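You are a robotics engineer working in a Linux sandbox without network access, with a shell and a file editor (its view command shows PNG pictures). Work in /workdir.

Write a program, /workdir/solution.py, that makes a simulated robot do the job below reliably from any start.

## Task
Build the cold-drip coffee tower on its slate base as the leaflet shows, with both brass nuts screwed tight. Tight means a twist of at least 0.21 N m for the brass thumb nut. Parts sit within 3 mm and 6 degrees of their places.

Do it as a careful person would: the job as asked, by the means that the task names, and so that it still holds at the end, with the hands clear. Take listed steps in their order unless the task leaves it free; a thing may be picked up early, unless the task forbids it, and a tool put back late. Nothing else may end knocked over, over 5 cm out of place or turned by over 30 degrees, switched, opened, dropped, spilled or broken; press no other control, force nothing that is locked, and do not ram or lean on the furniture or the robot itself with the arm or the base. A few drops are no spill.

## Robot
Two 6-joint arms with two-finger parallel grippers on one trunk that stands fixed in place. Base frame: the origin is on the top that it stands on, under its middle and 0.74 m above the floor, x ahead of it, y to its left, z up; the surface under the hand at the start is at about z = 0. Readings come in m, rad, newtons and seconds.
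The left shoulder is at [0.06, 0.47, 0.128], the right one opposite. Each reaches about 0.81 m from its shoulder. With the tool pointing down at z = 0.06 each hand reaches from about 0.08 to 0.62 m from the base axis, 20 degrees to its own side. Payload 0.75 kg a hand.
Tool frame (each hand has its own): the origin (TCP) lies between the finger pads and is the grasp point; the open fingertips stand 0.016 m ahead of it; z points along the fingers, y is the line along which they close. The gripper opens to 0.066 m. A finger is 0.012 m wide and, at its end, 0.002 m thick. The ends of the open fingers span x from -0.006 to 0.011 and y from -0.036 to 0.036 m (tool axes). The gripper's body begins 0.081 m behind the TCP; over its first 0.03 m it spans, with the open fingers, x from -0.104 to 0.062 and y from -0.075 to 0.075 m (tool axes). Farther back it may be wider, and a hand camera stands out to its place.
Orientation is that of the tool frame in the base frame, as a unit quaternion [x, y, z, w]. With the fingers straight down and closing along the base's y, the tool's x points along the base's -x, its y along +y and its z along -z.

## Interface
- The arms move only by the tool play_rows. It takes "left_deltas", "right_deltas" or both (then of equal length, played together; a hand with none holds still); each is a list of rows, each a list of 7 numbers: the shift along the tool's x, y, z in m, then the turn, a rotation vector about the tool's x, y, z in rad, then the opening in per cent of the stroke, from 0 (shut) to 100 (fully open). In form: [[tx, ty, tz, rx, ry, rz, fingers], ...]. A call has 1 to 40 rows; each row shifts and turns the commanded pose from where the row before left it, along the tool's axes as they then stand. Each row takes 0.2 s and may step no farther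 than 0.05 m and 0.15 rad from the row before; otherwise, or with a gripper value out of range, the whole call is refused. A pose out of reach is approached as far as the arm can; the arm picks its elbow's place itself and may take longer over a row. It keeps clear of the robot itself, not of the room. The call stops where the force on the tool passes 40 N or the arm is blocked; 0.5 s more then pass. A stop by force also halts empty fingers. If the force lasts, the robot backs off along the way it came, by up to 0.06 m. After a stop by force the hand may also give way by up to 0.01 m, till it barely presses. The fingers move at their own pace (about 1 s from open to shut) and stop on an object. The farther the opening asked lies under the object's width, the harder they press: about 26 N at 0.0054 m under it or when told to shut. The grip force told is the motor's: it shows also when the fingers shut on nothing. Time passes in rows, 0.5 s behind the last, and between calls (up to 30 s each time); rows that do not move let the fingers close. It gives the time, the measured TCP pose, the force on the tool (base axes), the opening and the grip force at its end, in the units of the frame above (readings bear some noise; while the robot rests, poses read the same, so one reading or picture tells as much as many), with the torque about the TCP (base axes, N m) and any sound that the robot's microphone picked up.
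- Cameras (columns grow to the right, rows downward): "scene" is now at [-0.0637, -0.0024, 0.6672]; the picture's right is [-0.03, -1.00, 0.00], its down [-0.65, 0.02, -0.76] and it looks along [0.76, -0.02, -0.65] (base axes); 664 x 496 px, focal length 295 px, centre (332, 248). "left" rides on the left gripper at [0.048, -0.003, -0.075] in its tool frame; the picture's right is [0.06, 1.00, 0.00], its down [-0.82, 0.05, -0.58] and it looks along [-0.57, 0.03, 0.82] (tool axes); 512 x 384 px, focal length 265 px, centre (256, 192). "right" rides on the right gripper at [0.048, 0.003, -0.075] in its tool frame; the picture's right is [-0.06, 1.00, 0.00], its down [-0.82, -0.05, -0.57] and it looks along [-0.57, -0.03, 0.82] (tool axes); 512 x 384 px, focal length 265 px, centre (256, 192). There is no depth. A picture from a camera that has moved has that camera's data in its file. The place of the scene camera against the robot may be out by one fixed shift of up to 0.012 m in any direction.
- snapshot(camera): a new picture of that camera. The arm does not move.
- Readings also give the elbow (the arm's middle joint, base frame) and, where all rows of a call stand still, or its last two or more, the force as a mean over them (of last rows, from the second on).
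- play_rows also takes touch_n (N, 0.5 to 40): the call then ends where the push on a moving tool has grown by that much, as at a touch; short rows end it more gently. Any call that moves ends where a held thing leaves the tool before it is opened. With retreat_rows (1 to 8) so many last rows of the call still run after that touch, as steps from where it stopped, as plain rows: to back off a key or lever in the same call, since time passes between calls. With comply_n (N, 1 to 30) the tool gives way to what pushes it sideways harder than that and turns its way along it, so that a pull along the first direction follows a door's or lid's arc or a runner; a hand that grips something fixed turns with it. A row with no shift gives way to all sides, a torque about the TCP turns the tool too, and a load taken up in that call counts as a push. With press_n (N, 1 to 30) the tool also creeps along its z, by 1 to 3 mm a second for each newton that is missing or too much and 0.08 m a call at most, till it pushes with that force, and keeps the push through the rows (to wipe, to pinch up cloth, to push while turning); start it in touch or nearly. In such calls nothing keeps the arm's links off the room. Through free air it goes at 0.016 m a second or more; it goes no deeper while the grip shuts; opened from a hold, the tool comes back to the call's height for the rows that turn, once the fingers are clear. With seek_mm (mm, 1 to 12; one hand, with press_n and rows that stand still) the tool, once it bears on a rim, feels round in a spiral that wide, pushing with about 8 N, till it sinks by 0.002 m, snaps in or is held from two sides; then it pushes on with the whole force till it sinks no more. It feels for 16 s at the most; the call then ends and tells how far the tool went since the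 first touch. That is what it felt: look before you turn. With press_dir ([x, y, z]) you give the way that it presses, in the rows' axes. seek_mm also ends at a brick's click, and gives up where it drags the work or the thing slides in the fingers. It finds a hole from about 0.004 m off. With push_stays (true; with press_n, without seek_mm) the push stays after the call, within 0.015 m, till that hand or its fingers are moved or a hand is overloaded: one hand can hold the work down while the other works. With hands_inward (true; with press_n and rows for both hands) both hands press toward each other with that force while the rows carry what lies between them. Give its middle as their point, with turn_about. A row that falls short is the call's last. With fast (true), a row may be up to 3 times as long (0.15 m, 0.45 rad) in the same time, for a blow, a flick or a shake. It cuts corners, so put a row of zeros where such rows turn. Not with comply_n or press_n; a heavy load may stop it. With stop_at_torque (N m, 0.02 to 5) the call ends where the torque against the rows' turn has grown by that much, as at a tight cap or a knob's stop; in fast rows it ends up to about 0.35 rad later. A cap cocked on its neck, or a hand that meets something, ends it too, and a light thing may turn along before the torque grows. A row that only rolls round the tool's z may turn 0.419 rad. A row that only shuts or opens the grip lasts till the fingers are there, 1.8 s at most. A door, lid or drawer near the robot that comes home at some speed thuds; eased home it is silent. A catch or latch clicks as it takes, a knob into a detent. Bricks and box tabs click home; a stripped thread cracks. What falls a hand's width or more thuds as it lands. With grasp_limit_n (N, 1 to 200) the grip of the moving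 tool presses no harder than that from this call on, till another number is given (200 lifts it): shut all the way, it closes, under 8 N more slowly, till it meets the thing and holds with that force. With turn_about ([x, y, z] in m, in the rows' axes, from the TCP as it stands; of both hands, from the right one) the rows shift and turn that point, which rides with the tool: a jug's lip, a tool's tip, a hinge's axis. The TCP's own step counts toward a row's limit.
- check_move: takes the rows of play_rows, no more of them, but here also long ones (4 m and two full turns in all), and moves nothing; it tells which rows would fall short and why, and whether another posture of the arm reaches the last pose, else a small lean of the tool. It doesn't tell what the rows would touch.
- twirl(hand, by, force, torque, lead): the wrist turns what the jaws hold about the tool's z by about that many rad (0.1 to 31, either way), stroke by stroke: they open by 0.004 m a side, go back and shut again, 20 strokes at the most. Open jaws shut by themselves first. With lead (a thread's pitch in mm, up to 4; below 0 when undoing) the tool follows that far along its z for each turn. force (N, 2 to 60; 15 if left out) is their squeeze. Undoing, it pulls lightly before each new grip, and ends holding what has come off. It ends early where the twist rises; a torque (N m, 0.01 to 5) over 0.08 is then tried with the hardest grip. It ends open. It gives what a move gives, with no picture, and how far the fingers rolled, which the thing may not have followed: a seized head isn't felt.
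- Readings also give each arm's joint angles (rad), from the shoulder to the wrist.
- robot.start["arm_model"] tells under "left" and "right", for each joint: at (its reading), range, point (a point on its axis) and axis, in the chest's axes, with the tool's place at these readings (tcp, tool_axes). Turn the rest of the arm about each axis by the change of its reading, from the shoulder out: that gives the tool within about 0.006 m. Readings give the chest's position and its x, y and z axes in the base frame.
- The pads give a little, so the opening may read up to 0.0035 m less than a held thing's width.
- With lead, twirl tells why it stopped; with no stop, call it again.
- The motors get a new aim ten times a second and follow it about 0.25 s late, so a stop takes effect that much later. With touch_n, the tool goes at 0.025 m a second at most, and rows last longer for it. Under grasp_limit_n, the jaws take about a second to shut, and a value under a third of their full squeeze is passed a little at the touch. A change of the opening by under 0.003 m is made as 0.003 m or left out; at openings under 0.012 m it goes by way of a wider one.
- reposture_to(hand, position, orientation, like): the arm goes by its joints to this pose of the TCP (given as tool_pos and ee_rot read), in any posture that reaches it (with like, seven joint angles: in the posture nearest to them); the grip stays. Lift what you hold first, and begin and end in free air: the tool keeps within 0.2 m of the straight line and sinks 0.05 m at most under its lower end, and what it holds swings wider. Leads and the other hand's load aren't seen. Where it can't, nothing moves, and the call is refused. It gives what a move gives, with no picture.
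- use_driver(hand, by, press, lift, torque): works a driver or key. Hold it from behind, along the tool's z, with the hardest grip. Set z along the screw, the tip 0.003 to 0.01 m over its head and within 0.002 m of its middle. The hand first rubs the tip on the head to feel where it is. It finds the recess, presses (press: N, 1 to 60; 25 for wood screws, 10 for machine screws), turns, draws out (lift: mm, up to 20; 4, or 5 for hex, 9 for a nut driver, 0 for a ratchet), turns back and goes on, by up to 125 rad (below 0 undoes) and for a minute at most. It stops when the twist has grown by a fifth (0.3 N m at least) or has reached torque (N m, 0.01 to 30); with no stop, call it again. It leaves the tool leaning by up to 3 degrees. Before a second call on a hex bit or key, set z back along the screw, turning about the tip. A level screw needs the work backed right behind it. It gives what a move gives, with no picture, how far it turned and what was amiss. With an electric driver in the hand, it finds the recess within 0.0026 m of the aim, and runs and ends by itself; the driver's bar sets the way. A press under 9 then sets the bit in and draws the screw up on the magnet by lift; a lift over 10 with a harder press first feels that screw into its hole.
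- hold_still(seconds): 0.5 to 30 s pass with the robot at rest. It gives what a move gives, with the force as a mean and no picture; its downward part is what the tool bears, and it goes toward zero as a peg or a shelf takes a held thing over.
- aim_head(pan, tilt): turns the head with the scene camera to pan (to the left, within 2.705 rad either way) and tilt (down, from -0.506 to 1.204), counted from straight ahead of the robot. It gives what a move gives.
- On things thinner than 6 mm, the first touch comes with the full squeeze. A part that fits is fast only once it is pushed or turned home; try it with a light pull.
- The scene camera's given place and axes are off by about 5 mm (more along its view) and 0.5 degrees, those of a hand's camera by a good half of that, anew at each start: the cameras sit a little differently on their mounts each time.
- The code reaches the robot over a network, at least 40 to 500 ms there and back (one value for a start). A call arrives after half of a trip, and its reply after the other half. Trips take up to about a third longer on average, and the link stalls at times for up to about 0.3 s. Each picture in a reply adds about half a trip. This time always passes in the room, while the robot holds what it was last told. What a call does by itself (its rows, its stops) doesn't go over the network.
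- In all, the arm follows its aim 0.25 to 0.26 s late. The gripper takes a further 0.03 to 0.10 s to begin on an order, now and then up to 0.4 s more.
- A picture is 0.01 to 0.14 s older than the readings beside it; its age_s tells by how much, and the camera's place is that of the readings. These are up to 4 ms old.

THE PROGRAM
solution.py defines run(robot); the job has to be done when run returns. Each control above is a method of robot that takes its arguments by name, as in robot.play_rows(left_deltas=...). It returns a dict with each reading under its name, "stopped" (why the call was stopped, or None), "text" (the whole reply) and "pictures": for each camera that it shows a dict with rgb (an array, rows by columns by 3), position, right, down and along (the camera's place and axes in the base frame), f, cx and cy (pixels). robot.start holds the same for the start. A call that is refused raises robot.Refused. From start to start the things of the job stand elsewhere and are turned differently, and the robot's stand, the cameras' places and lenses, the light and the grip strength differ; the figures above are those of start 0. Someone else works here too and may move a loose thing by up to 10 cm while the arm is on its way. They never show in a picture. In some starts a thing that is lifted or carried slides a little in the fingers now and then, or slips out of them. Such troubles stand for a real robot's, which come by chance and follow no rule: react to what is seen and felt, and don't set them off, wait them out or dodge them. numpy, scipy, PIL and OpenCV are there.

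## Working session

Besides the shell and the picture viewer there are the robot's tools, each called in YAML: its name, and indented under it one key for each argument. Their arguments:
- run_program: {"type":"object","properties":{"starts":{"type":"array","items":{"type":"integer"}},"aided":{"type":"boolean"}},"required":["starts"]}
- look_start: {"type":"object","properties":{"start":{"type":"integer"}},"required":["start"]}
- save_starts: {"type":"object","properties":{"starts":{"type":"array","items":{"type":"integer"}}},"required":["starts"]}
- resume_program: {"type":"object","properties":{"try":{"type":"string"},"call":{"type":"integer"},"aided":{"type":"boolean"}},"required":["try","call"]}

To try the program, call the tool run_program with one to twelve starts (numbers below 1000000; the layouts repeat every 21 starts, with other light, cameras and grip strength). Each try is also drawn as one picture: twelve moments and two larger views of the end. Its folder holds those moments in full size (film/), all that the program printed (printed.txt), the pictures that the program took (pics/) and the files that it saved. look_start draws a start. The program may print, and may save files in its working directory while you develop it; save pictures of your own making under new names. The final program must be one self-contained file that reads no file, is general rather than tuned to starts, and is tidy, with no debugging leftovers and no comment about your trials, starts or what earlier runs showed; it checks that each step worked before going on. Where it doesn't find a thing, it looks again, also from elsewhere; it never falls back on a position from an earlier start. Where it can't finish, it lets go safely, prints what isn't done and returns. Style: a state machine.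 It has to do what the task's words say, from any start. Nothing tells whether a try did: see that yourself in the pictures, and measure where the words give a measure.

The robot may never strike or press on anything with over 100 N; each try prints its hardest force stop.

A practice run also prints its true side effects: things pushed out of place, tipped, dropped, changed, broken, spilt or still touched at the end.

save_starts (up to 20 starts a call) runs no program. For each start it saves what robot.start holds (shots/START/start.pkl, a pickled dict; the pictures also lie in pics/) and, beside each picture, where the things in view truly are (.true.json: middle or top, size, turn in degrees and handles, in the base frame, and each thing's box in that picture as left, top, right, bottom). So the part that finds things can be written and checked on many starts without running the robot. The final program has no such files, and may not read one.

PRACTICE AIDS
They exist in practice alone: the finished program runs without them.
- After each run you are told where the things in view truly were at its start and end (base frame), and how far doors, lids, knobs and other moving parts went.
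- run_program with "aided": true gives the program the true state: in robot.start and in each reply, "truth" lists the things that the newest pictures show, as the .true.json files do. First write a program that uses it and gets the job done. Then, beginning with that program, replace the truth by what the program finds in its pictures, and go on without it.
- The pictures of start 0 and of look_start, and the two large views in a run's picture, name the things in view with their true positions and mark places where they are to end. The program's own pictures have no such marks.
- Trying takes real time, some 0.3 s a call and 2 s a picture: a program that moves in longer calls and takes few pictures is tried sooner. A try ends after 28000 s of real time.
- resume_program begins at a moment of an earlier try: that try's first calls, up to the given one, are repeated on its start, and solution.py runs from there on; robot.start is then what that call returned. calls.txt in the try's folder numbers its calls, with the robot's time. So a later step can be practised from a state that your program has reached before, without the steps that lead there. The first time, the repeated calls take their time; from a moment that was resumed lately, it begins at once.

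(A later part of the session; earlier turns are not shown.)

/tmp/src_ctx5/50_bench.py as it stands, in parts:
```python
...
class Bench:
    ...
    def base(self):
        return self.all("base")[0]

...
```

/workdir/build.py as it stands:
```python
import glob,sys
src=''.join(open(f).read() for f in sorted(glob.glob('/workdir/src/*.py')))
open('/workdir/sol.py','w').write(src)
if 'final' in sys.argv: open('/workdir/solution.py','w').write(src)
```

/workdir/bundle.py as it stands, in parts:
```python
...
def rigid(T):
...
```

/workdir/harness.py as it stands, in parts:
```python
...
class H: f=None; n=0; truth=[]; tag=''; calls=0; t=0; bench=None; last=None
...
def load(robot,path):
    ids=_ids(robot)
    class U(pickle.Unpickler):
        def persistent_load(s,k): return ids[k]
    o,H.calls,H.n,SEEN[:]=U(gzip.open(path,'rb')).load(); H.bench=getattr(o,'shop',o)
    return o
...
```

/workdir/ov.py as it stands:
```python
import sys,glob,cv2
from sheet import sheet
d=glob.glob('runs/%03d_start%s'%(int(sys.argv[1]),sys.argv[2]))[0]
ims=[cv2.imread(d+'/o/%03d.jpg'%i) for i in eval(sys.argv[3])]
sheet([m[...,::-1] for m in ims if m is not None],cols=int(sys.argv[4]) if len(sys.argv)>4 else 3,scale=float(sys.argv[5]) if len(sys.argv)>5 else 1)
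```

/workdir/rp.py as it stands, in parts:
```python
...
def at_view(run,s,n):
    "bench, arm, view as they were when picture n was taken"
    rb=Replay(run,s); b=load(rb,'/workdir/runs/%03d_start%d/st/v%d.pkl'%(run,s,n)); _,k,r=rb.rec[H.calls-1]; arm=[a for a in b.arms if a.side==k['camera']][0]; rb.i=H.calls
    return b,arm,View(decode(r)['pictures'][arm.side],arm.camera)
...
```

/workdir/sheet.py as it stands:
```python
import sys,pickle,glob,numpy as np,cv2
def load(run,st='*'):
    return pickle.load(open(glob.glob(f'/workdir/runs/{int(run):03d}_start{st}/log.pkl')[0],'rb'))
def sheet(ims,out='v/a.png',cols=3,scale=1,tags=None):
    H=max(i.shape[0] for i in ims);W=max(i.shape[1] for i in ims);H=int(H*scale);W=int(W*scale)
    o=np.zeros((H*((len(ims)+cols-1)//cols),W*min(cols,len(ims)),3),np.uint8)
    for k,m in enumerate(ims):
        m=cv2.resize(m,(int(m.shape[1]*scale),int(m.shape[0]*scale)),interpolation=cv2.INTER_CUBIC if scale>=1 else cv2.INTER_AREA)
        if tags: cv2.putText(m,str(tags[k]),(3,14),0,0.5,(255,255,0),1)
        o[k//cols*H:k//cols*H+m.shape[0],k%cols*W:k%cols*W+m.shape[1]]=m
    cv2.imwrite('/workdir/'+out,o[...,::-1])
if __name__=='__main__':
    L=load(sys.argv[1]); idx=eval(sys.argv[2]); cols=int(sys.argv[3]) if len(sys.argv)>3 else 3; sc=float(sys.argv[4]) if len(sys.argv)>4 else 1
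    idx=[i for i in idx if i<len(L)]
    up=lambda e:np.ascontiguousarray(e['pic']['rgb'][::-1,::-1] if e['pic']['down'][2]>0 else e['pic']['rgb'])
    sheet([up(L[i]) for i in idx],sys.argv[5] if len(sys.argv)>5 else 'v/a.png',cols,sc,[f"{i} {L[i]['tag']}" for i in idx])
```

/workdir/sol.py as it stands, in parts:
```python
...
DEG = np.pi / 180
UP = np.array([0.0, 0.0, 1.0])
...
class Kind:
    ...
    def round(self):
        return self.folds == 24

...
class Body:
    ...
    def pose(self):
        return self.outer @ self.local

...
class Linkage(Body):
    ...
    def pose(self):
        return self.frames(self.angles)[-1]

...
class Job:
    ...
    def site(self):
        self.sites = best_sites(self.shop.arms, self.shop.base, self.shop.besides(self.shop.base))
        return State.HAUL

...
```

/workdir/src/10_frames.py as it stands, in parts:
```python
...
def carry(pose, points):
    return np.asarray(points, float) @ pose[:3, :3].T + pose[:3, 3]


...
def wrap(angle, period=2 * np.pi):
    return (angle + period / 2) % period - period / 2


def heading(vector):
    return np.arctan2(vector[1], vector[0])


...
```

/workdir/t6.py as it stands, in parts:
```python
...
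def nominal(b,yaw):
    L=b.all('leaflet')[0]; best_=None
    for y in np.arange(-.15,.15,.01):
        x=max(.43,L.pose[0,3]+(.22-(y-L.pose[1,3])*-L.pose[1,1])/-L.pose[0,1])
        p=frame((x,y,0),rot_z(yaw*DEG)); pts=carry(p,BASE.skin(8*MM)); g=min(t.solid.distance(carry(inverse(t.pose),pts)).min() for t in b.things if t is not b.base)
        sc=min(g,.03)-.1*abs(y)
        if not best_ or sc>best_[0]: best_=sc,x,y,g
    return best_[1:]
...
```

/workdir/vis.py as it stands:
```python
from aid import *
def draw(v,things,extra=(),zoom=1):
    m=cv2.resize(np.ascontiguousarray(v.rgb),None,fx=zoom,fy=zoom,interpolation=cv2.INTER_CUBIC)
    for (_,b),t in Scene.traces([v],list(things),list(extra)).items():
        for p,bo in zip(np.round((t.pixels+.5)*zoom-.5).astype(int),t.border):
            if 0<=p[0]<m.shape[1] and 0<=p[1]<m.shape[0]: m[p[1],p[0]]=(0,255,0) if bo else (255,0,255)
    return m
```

View /workdir/start0/pics/000_scene.png

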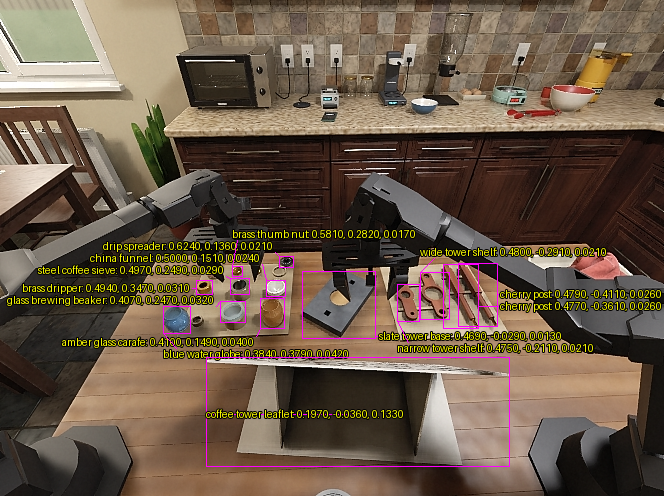

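```bash
cd /workdir && ls runs/027_start4; sed -n '/===== TAKE nut/,$p' runs/027_start4/log.txt | awk '$1>=1470' | cut -c1-190 | head -120
```

```text
calls.txt
film
film.png
log.txt
o
pics
printed.txt
rec.pkl
solution.py
st
1470   TRUTH MOVED brass thumb nut ([0.368, 0.044, 0.026], 1) -> [0.369, 0.04, 0.009] 0
1470 fit 153 sup 0.80 len 1056 | 0.50 base tilt 0.0 err [-0.2 -0.9 -0.7] ttilt 0
1470 fit 153 sup 0.73 len 186 | 0.73 nut tilt 1.9 err [-0.3  1.   0.3] ttilt 0
1470 ===== PLAN nut pic 153 t 3904 cpu 325
1470 ===== TAKE nut pic 153 t 3904 cpu 327
1470 WAY nut tilt 1.9 err [-0.3  1.   0.3] ttilt 0 right 2.0  1.4 b  89 l 40 r1 q3 1.48 q4  0.80 q5 0.58 Seat
1475 fit 154 sup 0.96 len 633
1475 audit 154 nut 0.59
1475 fit 154 sup 0.73 len 229 | 0.73 nut tilt 1.1 err [-0.5  1.1  0.4] ttilt 0
1477 fit 155 sup 0.69 len 271 | 0.69 nut tilt 1.9 err [-0.5  1.1  0.3] ttilt 0
1481 grip 0.0 -> 26.9 force 33.1
1483 fit 156 sup 0.68 len 262 | 0.68 nut tilt 3.7 err [ 0.9  0.3 -0.6] ttilt 1 grasp [ 1.4  0.2 -0.4 -0.5  4.9 -0.2]
1483 fit 156 sup 0.67 len 263 | 0.67 nut tilt 3.6 err [ 0.8  0.3 -0.4] ttilt 1 grasp [ 1.4  0.2 -0.5 -0.4  4.8 -0.2]
1483 fit 156 sup 0.75 len 957
1483 ===== PUT nut pic 156 t 3943 cpu 327
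1483 PUTTING  0.7 b  62 l 37 r1 q3 1.02 q4  0.32 q5 1.08
1485 fit 157 sup 0.73 len 250 | 0.73 nut tilt 1.2 err [ 1.8  0.5 -1.3] ttilt 3 grasp [ 1.5  0.1  0.4 -0.2  5.6 -0.1]
1485 fit 157 sup 0.73 len 224 | 0.73 nut tilt 16.5 err [ 2.6  1.9 -1.9] ttilt 3 grasp [ 1.2  0.1  1.1 -0.6 21.2 -0.2]
1485 fit 157 sup 0.80 len 2436 | 0.82 base tilt 0.0 err [ 0.2  0.6 -0.7] ttilt 0
1485 audit 157
1487 fit 158 sup 0.67 len 247 | 0.67 nut tilt 0.3 err [ 1.2 -0.5 -1.5] ttilt 4 grasp [ 1.4  0.1  0.4 -0.1  5.9 -0. ]
1487 fit 158 sup 0.68 len 267 | 0.68 nut tilt 1.8 err [ 1.3 -0.5 -1.8] ttilt 4 grasp [ 1.3  0.2  0.7 -0.2  4.  -0.1]
1487 fit 158 sup 0.79 len 2496 | 0.76 base tilt 0.0 err [ 0.3  0.6 -0.7] ttilt 0
1488    nudge miss [-0.4 -0.2 -1.2 -0.6  0.3  0.3] z 234.5 F [2.4 0.9 2.9] lead [ 2.5  9.6  4.7 -3.6 -0.8 -1.3]
1489    LOWER miss [-0.1 -0.6 -2.5 -0.4  0.4 -0.2] z 232.0 F [-0.3 -0.9  2.1] lead [ 2.2  9.4 10.9 -5.6 -2.5  4.3]
1490    LOWER miss [-1.8 -1.9 -3.3 -0.6  0.3  0.1] z 227.8 F [-1.7  0.   3.2] lead [ 2.4  6.  17.2 -8.8  1.8  0.4]
1491    LOWER miss [-1.6 -1.5 -8.3 -0.5  0.3  0.1] z 227.8 F [-1.  -1.5  6.7] lead [ 1.8 10.1 23.8 -5.4 -2.  -4.2]
1492    LOWER miss [ -1.8  -2.  -10.   -0.6   0.5  -0. ] z 227.8 F [ 3.7  1.2 10.8] lead [ 2.1 11.8 26.  -7.7 -0.7 -1.4]
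1494 fit 159 sup 0.65 len 244 | 0.65 nut tilt 0.1 err [ 1.6  0.5 -1.4] ttilt 5 grasp [ 1.4  0.1  0.2 -0.3  6.4 -0.1]
1494 fit 159 sup 0.68 len 264 | 0.68 nut tilt 2.4 err [ 1.6  0.4 -1.7] ttilt 5 grasp [ 1.4  0.2  0.6 -0.1  3.9 -0. ]
1494 fit 159 sup 0.79 len 2438 | 0.77 base tilt 0.0 err [ 0.2  0.5 -0.7] ttilt 0
1495    nudge miss [ 0.3  0.4 -2.1 -0.1  0.3 -0.1] z 234.9 F [-4.4 -2.8 -5.2] lead [-0.9 -6.6  0.8  1.5 -3.7  1.3]
1496    nudge miss [ 0.7 -0.2 -1.2  0.1  0.4 -0.2] z 234.1 F [3.7 2.4 2.9] lead [-0.7  8.8  6.6  2.9 -4.2  1.6]
1497    LOWER miss [-0.2 -1.8  0.9 -0.4  0.2  0.2] z 228.1 F [ 8.3  6.3 10.2] lead [-2.6 10.9 -4.1 -4.4 13.2  0.6]
1498    LOWER miss [-0.2 -1.8 -4.1 -0.5  0.2 -0.1] z 228.2 F [4.4 3.  6.9] lead [-1.6 10.1  9.8 -7.6  2.7  0.8]
1499    LOWER miss [-0.6 -2.5 -9.  -0.9  0.4  0.1] z 228.0 F [ 4.7  2.2 11.3] lead [ -0.2  13.1  21.  -10.9   0.2  -4.1]
1501 fit 160 sup 0.64 len 236 | 0.64 nut tilt 0.3 err [ 1.5  0.2 -2. ] ttilt 5 grasp [ 1.4  0.1  0.3 -0.2  6.6 -0.1]
1501 fit 160 sup 0.67 len 230 | 0.67 nut tilt 16.7 err [ 2.3  1.7 -2.4] ttilt 5 grasp [ 1.2  0.1  1.  -0.4 23.4 -0.1]
1501 fit 160 sup 0.80 len 2439 | 0.78 base tilt 0.0 err [-0.3  0.6 -0.7] ttilt 0
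1502    nudge miss [ 1.4 -0.2 -0.7  0.  -0.2 -0.3] z 233.7 F [ 0.4  0.4 -1.2] lead [-1.3 -7.7  1.1 -2.7 -5.   0.7]
1503    nudge miss [ 0.4  0.   0.7  0.1 -0.2 -0.3] z 232.3 F [-9.6 -6.  -5.7] lead [-0.1  5.7  3.2 -2.2 -4.   2.4]
1504    LOWER miss [-1.  -0.3 -0.5  0.3 -0.2  0.3] z 227.9 F [3.2 1.8 2.9] lead [-0.4  7.6  7.1  5.1  2.3 -8.8]
1505    LOWER miss [-1.6 -1.2 -5.5 -0.1  0.1  0.1] z 227.8 F [5.3 3.5 8. ] lead [-0.5 10.  12.5 -1.3  6.1 -3.3]
1506    LOWER miss [-2.3 -1.4 -9.8 -0.5  0.4  0.5] z 227.6 F [2.4 1.9 8.8] lead [  0.7  15.6  17.6  -1.9   8.2 -10.7]
1508 fit 161 sup 0.69 len 242 | 0.69 nut tilt 0.1 err [ 1.3 -0.  -2.2] ttilt 5 grasp [ 1.3  0.   0.6 -0.1  6.7  0. ]
1508 fit 161 sup 0.69 len 242 | 0.69 nut tilt 0.1 err [ 1.3 -0.  -2.2] ttilt 5 grasp [ 1.3  0.   0.6 -0.1  6.7  0. ]
1508 fit 161 sup 0.80 len 2355 | 0.85 base tilt 0.0 err [-0.1  0.7 -0.7] ttilt 0
1509    nudge miss [-0.5 -0.3  0.3 -0.1  0.1  0.2] z 232.4 F [-7.7 -5.8 -3.6] lead [ 1.4  5.8  4.5  1.3 -2.6 -3. ]
1510    LOWER miss [-0.8 -0.7  0.1  0.1  0.2 -0.1] z 227.3 F [3.8 2.  4.6] lead [-0.1  9.   1.3 -1.3  8.1  4.3]
1511    LOWER miss [-1.3 -1.3 -4.9 -0.3  0.1 -0.1] z 227.2 F [1.6 1.  7.1] lead [ 0.4  8.4 14.2 -5.7  1.9  1.5]
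1512    LOWER miss [ -2.2  -2.1 -10.1  -0.7   0.2   0.2] z 227.4 F [ 6.9  3.8 12. ] lead [ 2.7 10.3 27.9 -8.2 -0.6 -7.6]
1514 fit 162 sup 0.68 len 238 | 0.68 nut tilt 0.5 err [ 1.2  0.3 -1.8] ttilt 5 grasp [ 1.2  0.1  0.9 -0.   7.   0. ]
1514 fit 162 sup 0.64 len 225 | 0.64 nut tilt 16.4 err [ 1.6  1.5 -1.5] ttilt 5 grasp [ 1.2 -0.1  0.8 -0.1 23.   0. ]
1514 fit 162 sup 0.80 len 2464 | 0.79 base tilt 0.0 err [-0.4  0.9 -0.7] ttilt 0
1515    nudge miss [ 0.6 -0.3  0.7  0.2 -0.4 -0.2] z 231.7 F [-2.  -0.7 -5.2] lead [-0.7 -9.9 -2.2 -1.9 -0.2 -0.3]
1516    LOWER miss [-0.   0.2 -0.6  0.4 -0.5 -0.1] z 227.3 F [5.  3.3 3.2] lead [ 0.6  8.1  6.1 -0.  -2.7 -2. ]
1517    LOWER miss [-0.8 -1.5 -5.5 -0.1 -0.2 -0.1] z 227.2 F [ 7.3  5.4 10. ] lead [ 1.1  9.7 13.7 -5.6  1.1 -2.4]
1518    LOWER miss [-1.1 -2.4 -9.9 -0.6  0.1 -0.2] z 227.1 F [ 7.5  4.8 12.3] lead [  1.6  14.2  19.5 -11.8   3.2   0.6]
1520 fit 163 sup 0.70 len 225 | 0.70 nut tilt 1.0 err [ 1.4  0.6 -1.6] ttilt 6 grasp [1.3 0.2 0.8 0.2 6.4 0.2]
1520 fit 163 sup 0.71 len 253 | 0.71 nut tilt 17.7 err [ 2.   2.2 -1.6] ttilt 6 grasp [ 1.3 -0.   1.   0.  25.1  0.1]
1520 fit 163 sup 0.81 len 2359 | 0.81 base tilt 0.0 err [-0.6  1.  -0.7] ttilt 0
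1521    nudge miss [ 0.4 -0.4 -6.  -0.3  0.1  0. ] z 238.0 F [-0.3  0.4 -1.1] lead [-1.3 -7.8  8.3  0.3 -8.6 -3.4]
1522    nudge miss [-0.5 -0.3  1.6 -0.  -0.2  0.2] z 230.5 F [4.2 2.2 2.4] lead [ 0.9  8.   3.7 -2.1  1.2 -2.1]
1523    nudge miss [ 0.1  0.4 -1.3  0.2 -0.1  0. ] z 233.3 F [-3.6 -1.7 -4.4] lead [-0.3 -8.8  1.5  2.3 -3.8 -2.8]
1524    LOWER miss [ 0.   0.6  1.2  0.4 -0.4  0.1] z 227.1 F [-3.7 -2.3 -1.9] lead [ 0.9  9.3  1.   2.  -0.1 -3.6]
1525    LOWER miss [-1.8 -1.4 -3.7 -0.3  0.1  0.3] z 227.0 F [8.  6.1 9.2] lead [ 0.7  9.7  7.5 -2.6  9.5 -4.6]
1526    LOWER miss [-1.8 -1.7 -8.6 -0.7  0.3  0.1] z 227.0 F [-2.5 -1.5  5.3] lead [ 2.3 13.5 16.8 -8.6  6.1 -3. ]
1528 fit 164 sup 0.72 len 245 | 0.72 nut tilt 0.7 err [ 0.9  1.  -2.4] ttilt 5 grasp [1.3 0.2 0.9 0.3 5.8 0.3]
1528 fit 164 sup 0.75 len 252 | 0.75 nut tilt 18.9 err [ 1.7  2.5 -2. ] ttilt 5 grasp [ 1.4  0.1  0.8 -0.1 25.4  0.1]
1528 fit 164 sup 0.80 len 2423 | 0.76 base tilt 0.0 err [-0.5  1.1 -0.7] ttilt 0
1529    nudge miss [-0.1  0.9 -0.8  0.3 -0.4 -0.3] z 232.7 F [ 0.8  0.3 -1.6] lead [ 3.2 -6.8  4.4  0.1 -3.4  2.7]
1530    nudge miss [ 0.4  0.7 -1.   0.4 -0.4 -0.4] z 232.9 F [ 4.   2.2 -0.6] lead [ 2.2 -7.9  4.3 -0.4 -5.   2.7]
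1531    LOWER miss [-0.4 -0.3 -3.5  0.2 -0.2 -0.2] z 231.4 F [1.6 0.9 3.4] lead [ 1.5  8.8 13.4 -0.1 -4.4  0.8]
1532    LOWER miss [-1.7 -1.4 -4.1  0.  -0.  -0.1] z 227.1 F [-0.8 -0.3  3.2] lead [ 1.1  9.  13.7 -3.   4.3  1.1]
1533    LOWER miss [-0.7 -1.  -9.1 -0.3  0.1 -0. ] z 227.0 F [ 4.8  2.2 10.2] lead [ 0.7 18.2  9.4 -5.9  8.3 -1.4]
1534    LOWER miss [ -1.4  -1.6 -10.1  -0.9   0.6   0.2] z 227.1 F [ 6.8  4.5 14.1] lead [ 2.  20.1 10.9 -8.8 11.3 -1.6]
1536 fit 165 sup 0.69 len 242 | 0.69 nut tilt 0.3 err [ 1.2  0.9 -2. ] ttilt 4 grasp [1.3 0.2 0.9 0.6 5.8 0.5]
1536 fit 165 sup 0.68 len 249 | 0.68 nut tilt 19.1 err [ 1.9  2.4 -1.8] ttilt 4 grasp [ 1.3  0.   0.9  0.4 25.1  0.2]
1536 fit 165 sup 0.80 len 2467 | 0.88 base tilt 0.0 err [-0.6  1.  -0.7] ttilt 0
1537    nudge miss [-0.1 -0.3  0.2  0.2 -0.3  0.2] z 231.9 F [ 3.5  3.2 -0.8] lead [ -2.1 -10.1  -1.5   1.2  -0.3  -4.5]
1538    LOWER miss [-0.7 -1.6 -0.2 -0.2 -0.2 -0.2] z 227.1 F [7.7 5.3 8.7] lead [ 0.5  9.6 -1.6 -9.9 12.3  6.1]
1539    LOWER miss [ 0.9 -0.4 -5.  -0.  -0.2 -0.3] z 226.9 F [-1.6 -1.3  0.1] lead [ 0.2 -0.8  8.3 -5.8 -2.8  2.2]
1540    LOWER miss [ -1.   -1.7 -10.1  -0.7   0.1  -0.1] z 227.0 F [-1.3 -1.8  8. ] lead [  3.5  12.7  26.8 -12.4  -7.7   0.2]
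1542 PRINT PUT: the nut does not go down
1542 ===== RECOVER nut pic 165 t 4077 cpu 332
1544 grip 52.1 -> 52.2 force 0.0
1545 grip 0.0 -> 26.9 force 33.1
1546 ===== PUT nut pic 165 t 4085 cpu 332
1546 PUTTING  0.7 b  60 l 36 r1 q3 1.01 q4  0.29 q5 1.09
1548 fit 166 sup 0.76 len 243 | 0.76 nut tilt 0.8 err [ 1.9  1.1 -1.6] ttilt 5 grasp [1.6 0.1 0.6 0.8 6.1 0.7]
1548 fit 166 sup 0.76 len 243 | 0.76 nut tilt 0.8 err [ 1.9  1.1 -1.6] ttilt 5 grasp [1.6 0.1 0.6 0.8 6.1 0.7]
1548 fit 166 sup 0.80 len 2369 | 0.84 base tilt 0.0 err [-0.4  1.1 -0.7] ttilt 0
1548 audit 166
1550 fit 167 sup 0.70 len 242 | 0.70 nut tilt 0.2 err [ 1.2  0.6 -1.7] ttilt 4 grasp [1.4 0.1 0.8 1.1 5.8 0.9]
1550 fit 167 sup 0.72 len 263 | 0.72 nut tilt 1.5 err [ 1.2  0.5 -1.6] ttilt 4 grasp [1.4 0.2 0.8 0.8 4.4 0.8]
1550 fit 167 sup 0.80 len 2553 | 0.90 base tilt 0.0 err [-0.5  1.1 -0.7] ttilt 0
1551    nudge miss [ 0.9 -0.3 -0.2  0.2 -0.2 -0. ] z 233.5 F [-1.  -0.2  1.7] lead [-2.3  9.5  4.9  0.2 -2.3 -1.9]
1552    nudge miss [ 0.6  1.3  6.1  0.5 -0.5 -0.1] z 227.2 F [ 1.9  1.  -0.7] lead [ -0.4   3.5 -10.3  -0.6   3.3   3. ]
1553    nudge miss [ 0.1  0.3 -4.5  0.   0.2 -0.3] z 237.8 F [-3.3 -1.5 -5.6] lead [ 1.  -9.9  5.1  1.3 -8.   0.8]
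1554    nudge miss [-0.5  0.1 -2.8 -0.1 -0.   0.1] z 236.1 F [-0.6 -0.2  2.2] lead [ 1.9  8.8 10.2 -0.6 -3.9 -1.4]
1555    nudge miss [-1.1 -0.2 -2.   0.   0.1  0.1] z 235.3 F [1.3 1.3 2. ] lead [ 0.9  7.4  7.5  2.2  0.2 -2.1]
1556    LOWER miss [-0.3  0.1 -0.6  0.3 -0.2  0.2] z 230.9 F [3.2 1.2 2.9] lead [-0.2  9.4  4.2  2.8  1.6 -4.9]
1557    LOWER miss [-0.9 -1.3 -1.8 -0.  -0.3 -0. ] z 227.1 F [3.8 2.9 5.1] lead [ 0.8  6.3 12.  -4.8  0.1 -1.4]
1558    LOWER miss [-1.4 -1.4 -6.7 -0.2  0.1  0.1] z 227.0 F [ 7.6  5.7 12.1] lead [-0.1 11.3 12.  -2.7  7.5 -4.6]
1559    LOWER miss [ -1.4  -3.4 -10.2  -0.8   0.3   0. ] z 227.2 F [ 6.   4.5 12.9] lead [-0.2 12.9 22.8 -8.6  5.  -4.1]
1561 fit 168 sup 0.71 len 238 | 0.71 nut tilt 0.4 err [ 1.4  0.6 -2.1] ttilt 5 grasp [1.3 0.1 0.9 1.3 5.7 1. ]
1561 fit 168 sup 0.71 len 238 | 0.71 nut tilt 0.4 err [ 1.4  0.6 -2.1] ttilt 5 grasp [1.3 0.1 0.9 1.3 5.7 1. ]
1561 fit 168 sup 0.80 len 2494 | 0.89 base tilt 0.0 err [-0.6  1.2 -0.7] ttilt 0
1562    LOWER miss [ 0.  -0.9  0.7  0.2 -0.4 -0.1] z 226.9 F [1.7 1.1 3.7] lead [ 0.2  7.9  2.7 -3.4  3.2  0.7]
1563    LOWER miss [-0.5 -1.5 -4.6 -0.2 -0.1 -0. ] z 227.2 F [8.5 5.3 5.5] lead [-1.3 -3.7 10.  -4.1  3.9 -2. ]
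1564    LOWER miss [-1.8 -3.4 -9.5 -0.7  0.4 -0.1] z 227.1 F [ 7.1  5.5 13.3] lead [-1.1 12.  22.5 -7.4  5.9 -1.8]
1566 fit 169 sup 0.65 len 245 | 0.65 nut tilt 0.2 err [ 0.7  0.7 -2.5] ttilt 4 grasp [1.3 0.1 1.  1.5 5.8 1.2]
1566 fit 169 sup 0.66 len 251 | 0.66 nut tilt 19.0 err [ 1.4  2.2 -2.2] ttilt 4 grasp [ 1.4  0.   0.9  1.3 24.8  0.8]
1566 fit 169 sup 0.80 len 2472 | 0.88 base tilt 0.0 err [-0.6  1.3 -0.7] ttilt 0
1567    nudge miss [-0.1  0.6 -0.8 -0.1 -0.   0. ] z 232.9 F [-1.7 -1.7 -4. ] lead [-0.5 -9.5 -1.  -0.5 -3.2 -0.1]
1568    LOWER miss [ 0.2 -0.3  0.9  0.2 -0.3  0. ] z 227.0 F [-1.  -1.1  1. ] lead [ 0.9  7.3  6.8 -0.1 -3.4 -2. ]
1569    LOWER miss [-1.4 -2.  -4.  -0.4  0.   0.3] z 226.9 F [7.6 4.9 9.6] lead [-1.   9.  10.7 -4.3  7.1 -6. ]
1570    LOWER miss [-1.8 -2.4 -8.9 -0.6  0.1  0.3] z 226.8 F [4.  2.1 9.7] lead [-0.4 10.2 24.9 -5.6  0.7 -9.5]
1572 fit 170 sup 0.69 len 242 | 0.69 nut tilt 0.3 err [ 1.3  0.8 -2.2] ttilt 5 grasp [1.4 0.2 0.8 1.6 5.7 1.3]
1572 fit 170 sup 0.68 len 252 | 0.68 nut tilt 19.0 err [ 2.   2.2 -1.9] ttilt 5 grasp [ 1.5  0.1  0.8  1.5 25.   0.9]
```

```bash
cd /workdir && export OMP_NUM_THREADS=1 && python3 build.py && python3 ov.py 27 4 "[157,160]" 2 1.6 && cat > /tmp/a1.py <<'E'
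import sys; sys.path.insert(0,'/workdir')
from rp import *
os.chdir('/tmp/rp')
for n in (158,160,164,168,175):
    b,arm,v=at_view(27,4,n)
    r=b.robot.rec[H.calls-1][2]; T=r['truth']; T=T['things'] if isinstance(T,dict) else T
    print(n)
    for t in T:
        if any(k in t['name'] for k in('nut','post','narrow','base')): print('  ',{k:t[k] for k in t if k not in('box','size')})
    for p in (b.built[0],b.built[1]): print('   post top',carry(p.pose,UP*.204)*1e3, 'centre',p.centre*1e3)
    for x in (-.065,.065): print('   shelf hole',carry(b.built[8].pose,[x,0,0])*1e3, 'nominal',carry(b.base.pose,[x,0,0])*1e3)
    print('   nut foot',arm.load.pose[:3,3]*1e3)
E
python3 /tmp/a1.py | cut -c1-260 | head -40
```

```text
158
   {'name': 'slate tower base', 'centre': [0.551, -0.031, 0.013], 'yaw': -118.0, 'tilt': 0, 'foot_top_z': [0.0, 0.027]}
   {'name': 'cherry post', 'centre': [0.582, 0.026, 0.119], 'yaw': -30.0, 'tilt': 0, 'foot_top_z': [0.008, 0.23]}
   {'name': 'cherry post', 'centre': [0.52, -0.088, 0.119], 'yaw': -28.0, 'tilt': 0, 'foot_top_z': [0.008, 0.23]}
   {'name': 'narrow tower shelf', 'centre': [0.551, -0.031, 0.212], 'yaw': -119.0, 'tilt': 0, 'foot_top_z': [0.206, 0.217]}
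   {'name': 'brass thumb nut', 'centre': [0.582, 0.026, 0.226], 'yaw': 101.0, 'tilt': 0, 'foot_top_z': [0.216, 0.235]}
   {'name': 'brass thumb nut', 'centre': [0.526, -0.088, 0.246], 'yaw': 16.0, 'tilt': 4, 'foot_top_z': [0.235, 0.257]}
   post top [607.3  21.  230.1] centre [607.1  21.7 119.1]
   post top [550.6 -89.9 228.6] centre [545.3 -90.5 117.8]
   shelf hole [542.7 -91.8 207. ] nominal [542.9 -91.7  -1.7]
   shelf hole [605.   22.2 207.2] nominal [604.6  22.7  -1.7]
   nut foot [549.7 -92.3 235.2]
160
   {'name': 'slate tower base', 'centre': [0.551, -0.031, 0.013], 'yaw': -118.0, 'tilt': 0, 'foot_top_z': [0.0, 0.027]}
   {'name': 'cherry post', 'centre': [0.582, 0.026, 0.119], 'yaw': -30.0, 'tilt': 0, 'foot_top_z': [0.008, 0.23]}
   {'name': 'cherry post', 'centre': [0.52, -0.088, 0.119], 'yaw': -28.0, 'tilt': 0, 'foot_top_z': [0.008, 0.23]}
   {'name': 'narrow tower shelf', 'centre': [0.551, -0.031, 0.212], 'yaw': -119.0, 'tilt': 0, 'foot_top_z': [0.206, 0.217]}
   {'name': 'brass thumb nut', 'centre': [0.582, 0.026, 0.226], 'yaw': 101.0, 'tilt': 0, 'foot_top_z': [0.216, 0.235]}
   {'name': 'brass thumb nut', 'centre': [0.525, -0.087, 0.243], 'yaw': 17.0, 'tilt': 5, 'foot_top_z': [0.232, 0.254]}
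   post top [607.5  21.  230.1] centre [607.1  21.9 119.1]
   post top [550.7 -89.9 228.6] centre [545.4 -90.5 117.7]
   shelf hole [542.9 -91.6 206.3] nominal [542.9 -91.7  -1.7]
   shelf hole [605.7  22.3 206.8] nominal [604.7  22.7  -1.7]
   nut foot [548.8 -90.8 231.8]
164
   {'name': 'slate tower base', 'centre': [0.551, -0.031, 0.013], 'yaw': -118.0, 'tilt': 0, 'foot_top_z': [0.0, 0.027]}
   {'name': 'cherry post', 'centre': [0.582, 0.026, 0.119], 'yaw': -30.0, 'tilt': 0, 'foot_top_z': [0.008, 0.23]}
   {'name': 'cherry post', 'centre': [0.52, -0.088, 0.119], 'yaw': -28.0, 'tilt': 0, 'foot_top_z': [0.008, 0.23]}
   {'name': 'narrow tower shelf', 'centre': [0.551, -0.031, 0.212], 'yaw': -119.0, 'tilt': 0, 'foot_top_z': [0.206, 0.217]}
   {'name': 'brass thumb nut', 'centre': [0.582, 0.026, 0.226], 'yaw': 101.0, 'tilt': 0, 'foot_top_z': [0.216, 0.235]}
   {'name': 'brass thumb nut', 'centre': [0.528, -0.089, 0.245], 'yaw': 16.0, 'tilt': 5, 'foot_top_z': [0.234, 0.256]}
   post top [606.9  21.5 230.1] centre [606.4  22.4 119.1]
   post top [550.1 -89.5 228.5] centre [544.8 -90.1 117.7]
   shelf hole [542.7 -91.3 205.3] nominal [542.2 -91.2  -1.7]
   shelf hole [605.6  22.5 206.7] nominal [604.   23.2  -1.7]
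   nut foot [551.4 -92.  233.4]
168
   {'name': 'slate tower base', 'centre': [0.551, -0.031, 0.013], 'yaw': -118.0, 'tilt': 0, 'foot_top_z': [0.0, 0.027]}
   {'name': 'cherry post', 'centre': [0.582, 0.026, 0.119], 'yaw': -30.0, 'tilt': 0, 'foot_top_z': [0.008, 0.23]}
   {'name': 'cherry post', 'centre': [0.52, -0.088, 0.119], 'yaw': -28.0, 'tilt': 0, 'foot_top_z': [0.008, 0.23]}Traceback (most recent call last):
  File "/tmp/a1.py", line 5, in <module>
    b,arm,v=at_view(27,4,n)
            ~~~~~~~^^^^^^^^
  File "/workdir/rp.py", line 15, in at_view
    rb=Replay(run,s); b=load(rb,'/workdir/runs/%03d_start%d/st/v%d.pkl'%(run,s,n)); _,k,r=rb.rec[H.calls-1]; arm=[a for a in b.arms if a.side==k['camera']][0]; rb.i=H.calls
                        ~~~~^^^^^^^^^^^^^^^^^^^^^^^^^^^^^^^^^^^^^^^^^^^^^^^^^^^^^^
  File "/workdir/harness.py", line 94, in load
    o,H.calls,H.n,SEEN[:]=U(gzip.open(path,'rb')).load(); H.bench=getattr(o,'shop',o)
                            ~~~~~~~~~^^^^^^^^^^^
    binary_file = GzipFile(filename, gz_mode, compresslevel)
    fileobj = self.myfileobj = builtins.open(filename, mode or 'rb')
                               ~~~~~~~~~~~~~^^^^^^^^^^^^^^^^^^^^^^^^
FileNotFoundError: [Errno 2] No such file or directory: '/workdir/runs/027_start4/st/v175.pkl'
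```

View /workdir/v/a.png

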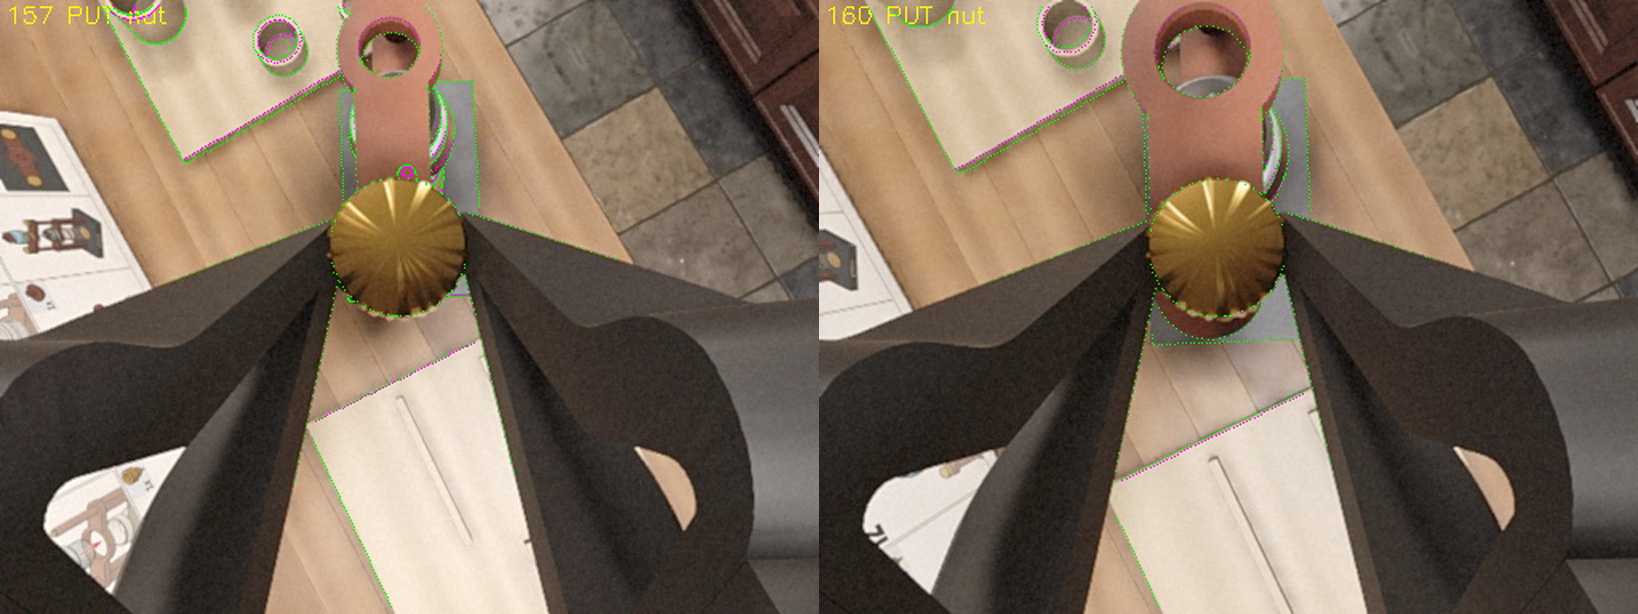

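```bash
cd /workdir
for s in 0 5 7 9 12; do echo "== $s"; grep -n -A14 -m1 'HAUL' runs/027_start$s/log.txt | cut -c1-150 | grep -v nudge | grep -E 'HAUL|SITE|grip|PRINT|MOVED'; done; cat > /tmp/a2.py <<'E'
import sys; sys.path.insert(0,'/workdir')
from aid import *
np.set_printoptions(precision=0,suppress=True)
for s in range(20):
    w=dict(pickle.load(open(f'worlds/{s}.pkl','rb'))); site=pickle.load(open(f'worlds/site{s}.pkl','rb')); b=w['base']
    print(s,b[:2,3]*1e3,round(wrap(heading(b[:,0])-45*DEG,np.pi)/DEG+45),'->',site[:2,3]*1e3,round(heading(site[:,0])/DEG),'| boards',w['glassware board'][:2,3]*1e3,w['frame board'][:2,3]*1e3,'leaf',w['leaflet'][:2,3]*1e3)
E
python3 /tmp/a2.py; grep ACCEPT runs/027_start4/log.txt
```

```text
== 0
61:  40 ===== HAUL post pic 18 t 165 cpu 146
62-  40 SITE [430. -15.] 20 base [473.9 -40.4] 146
== 5
61:  40 ===== HAUL post pic 18 t 169 cpu 144
62-  40 SITE [430.  45.] 68 base [494.   56.2] 16
71-  54 grip 0.0 -> 31.1 force 33.1
73-  55 PRINT HAUL: the right arm fell short: stopped in row 10 (right hand): the held thing left the tool; the commanded pose is now the measured one
75-  57 grip 76.0 -> 66.0 force 0.1
== 7
61:  40 ===== HAUL post pic 18 t 160 cpu 147
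62-  40 SITE [450.  -0.] 20 base [503.8 -28.6] 165
69-  51 grip 0.0 -> 31.1 force 33.0
71-  52 PRINT HAUL: the right arm fell short: stopped in row 12 (right hand): the held thing left the tool; the commanded pose is now the measured one
73-  53 grip 76.0 -> 66.0 force 0.0
74-  54 grip 10.0 -> 10.0 force 0.0
75-  55 ===== HAUL post pic 20 t 232 cpu 150
== 9
61:  41 ===== HAUL post pic 18 t 165 cpu 141
62-  41 SITE [430.  -0.] 20 base [500.4 -19.5] 18
72-  57 grip 0.0 -> 31.2 force 25.0
73-  60 grip 45.5 -> 44.8 force 0.1
74-  62   TRUTH MOVED slate tower base ([0.493, -0.021, 0.013], 0) -> [0.464, -0.041, 0.013] 0
== 12
68:  53 ===== HAUL post pic 22 t 249 cpu 232
69-  53 SITE [450.  45.] 20 base [507.5  55.6] 114
77-  63 grip 0.0 -> 31.0 force 32.9
79-  64 PRINT HAUL: the left arm fell short: stopped in row 25 (left hand): the held thing left the tool; the commanded pose is now the measured one
81-  65 grip 10.0 -> 9.9 force 0.0
82-  68 grip 76.1 -> 66.1 force 0.0
0 [469. -29.] -34 -> [430.  -0.] 20 | boards [492. 250.] [ 481. -307.] leaf [196. -34.]
1 [509.  -1.] 117 -> [450.  -0.] 30 | boards [523. 269.] [ 521. -333.] leaf [216. -17.]
2 [ 443. -109.] 95 -> [ 410. -105.] 20 | boards [527. 168.] [ 410. -420.] leaf [ 155. -136.]
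3 [587.  32.] -21 -> [450.  -0.] 76 | boards [496. 292.] [ 571. -281.] leaf [233. -66.]
4 [550. -33.] 66 -> [450. -15.] 20 | boards [519. 249.] [ 478. -312.] leaf [199.  10.]
5 [500.  47.] 16 -> [410.  30.] 20 | boards [490. 318.] [ 468. -245.] leaf [175.  59.]
6 [503.  36.] 106 -> [430.  -0.] 20 | boards [443. 326.] [ 556. -267.] leaf [197. -55.]
7 [503. -29.] -16 -> [450.  -0.] 20 | boards [527. 259.] [ 506. -303.] leaf [213.  62.]
8 [560. -15.] 25 -> [410.  -0.] 20 | boards [458. 280.] [ 482. -282.] leaf [171.  19.]
9 [493. -21.] 18 -> [450.  -0.] 85 | boards [474. 297.] [ 516. -307.] leaf [194.   4.]
10 [496.   2.] 76 -> [496.   2.] 76 | boards [501. 278.] [ 547. -331.] leaf [215. -36.]
11 [556. 135.] -17 -> [430.  -0.] 20 | boards [457. 385.] [ 536. -215.] leaf [194.  34.]
12 [501.  51.] 114 -> [450.  45.] 20 | boards [511. 330.] [ 460. -222.] leaf [195.  70.]
13 [577.   1.] -7 -> [470.  15.] 76 | boards [510. 305.] [ 543. -255.] leaf [232.  -4.]
14 [500.  67.] 99 -> [430.  -0.] 20 | boards [482. 330.] [ 492. -273.] leaf [192.  29.]
15 [457.  62.] 6 -> [430.  -0.] 20 | boards [431. 316.] [ 584. -232.] leaf [191. -20.]
16 [535. -29.] 30 -> [470. -30.] 76 | boards [540. 255.] [ 550. -289.] leaf [237. -46.]
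17 [565.  29.] -23 -> [450.  -0.] 85 | boards [506. 291.] [ 528. -303.] leaf [ 203. -107.]
18 [555. -52.] -20 -> [450. -45.] 76 | boards [499. 242.] [ 532. -324.] leaf [195. -85.]
19 [485. -42.] -19 -> [430. -15.] 20 | boards [484. 247.] [ 478. -321.] leaf [183. -22.]
 132 ACCEPT post tilt 0.4 err [ 1.2  2.4 -0.9] ttilt 0 miss [0.2 0.5 0.4] true miss [-0.5 -0.4 -0.4]
 158 ACCEPT post tilt 0.4 err [ 1.8  1.6 -1.1] ttilt 0 miss [1.1 0.2 0.2] true miss [-0.5 -0.6 -0.4]
 185 ACCEPT carafe tilt 1.3 err [ 0.8  0.4 -1.5] ttilt 0 miss [-0.3 -0.3 -0.2] true miss [ 0.  -1.  -0.4]
 213 ACCEPT funnel tilt 0.7 err [ 1.1  0.2 -2.2] ttilt 0 miss [ 1.2 -0.8 -0.5] true miss [ 1. -1. -0.]
 254 ACCEPT wide shelf tilt 0.4 err [ 0.7  0.4 -0.9] ttilt 0 miss [ 0.5 -0.5  1. ] true miss [1.  0.  0.2]
 286 ACCEPT beaker tilt 0.2 err [-0.2 -0.6 -1.3] ttilt 0 miss [ 0.3 -0.5  0.6] true miss [ 1.  -1.   0.3]
 313 ACCEPT sieve tilt 0.6 err [ 0.3  1.2 -1.2] ttilt 0 miss [ 0.7 -0.4  0.9] true miss [ 1.  -2.   0.3]
 339 ACCEPT spreader tilt 1.0 err [ 1.1  0.  -0.8] ttilt 0 miss [ 1.3 -1.4  1.3] true miss [ 1.  -3.   0.4]
 377 ACCEPT narrow shelf tilt 0.2 err [ 1.   0.1 -0.5] ttilt 0 miss [0.5 0.9 1.4] true miss [0.  0.  0.2]
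1443 ACCEPT nut tilt 0.8 err [-0.7  0.7 -0.1] ttilt 0 miss [-1.6  1.  -5.7] true miss [ 0.5 -0.4 -7.3]
```

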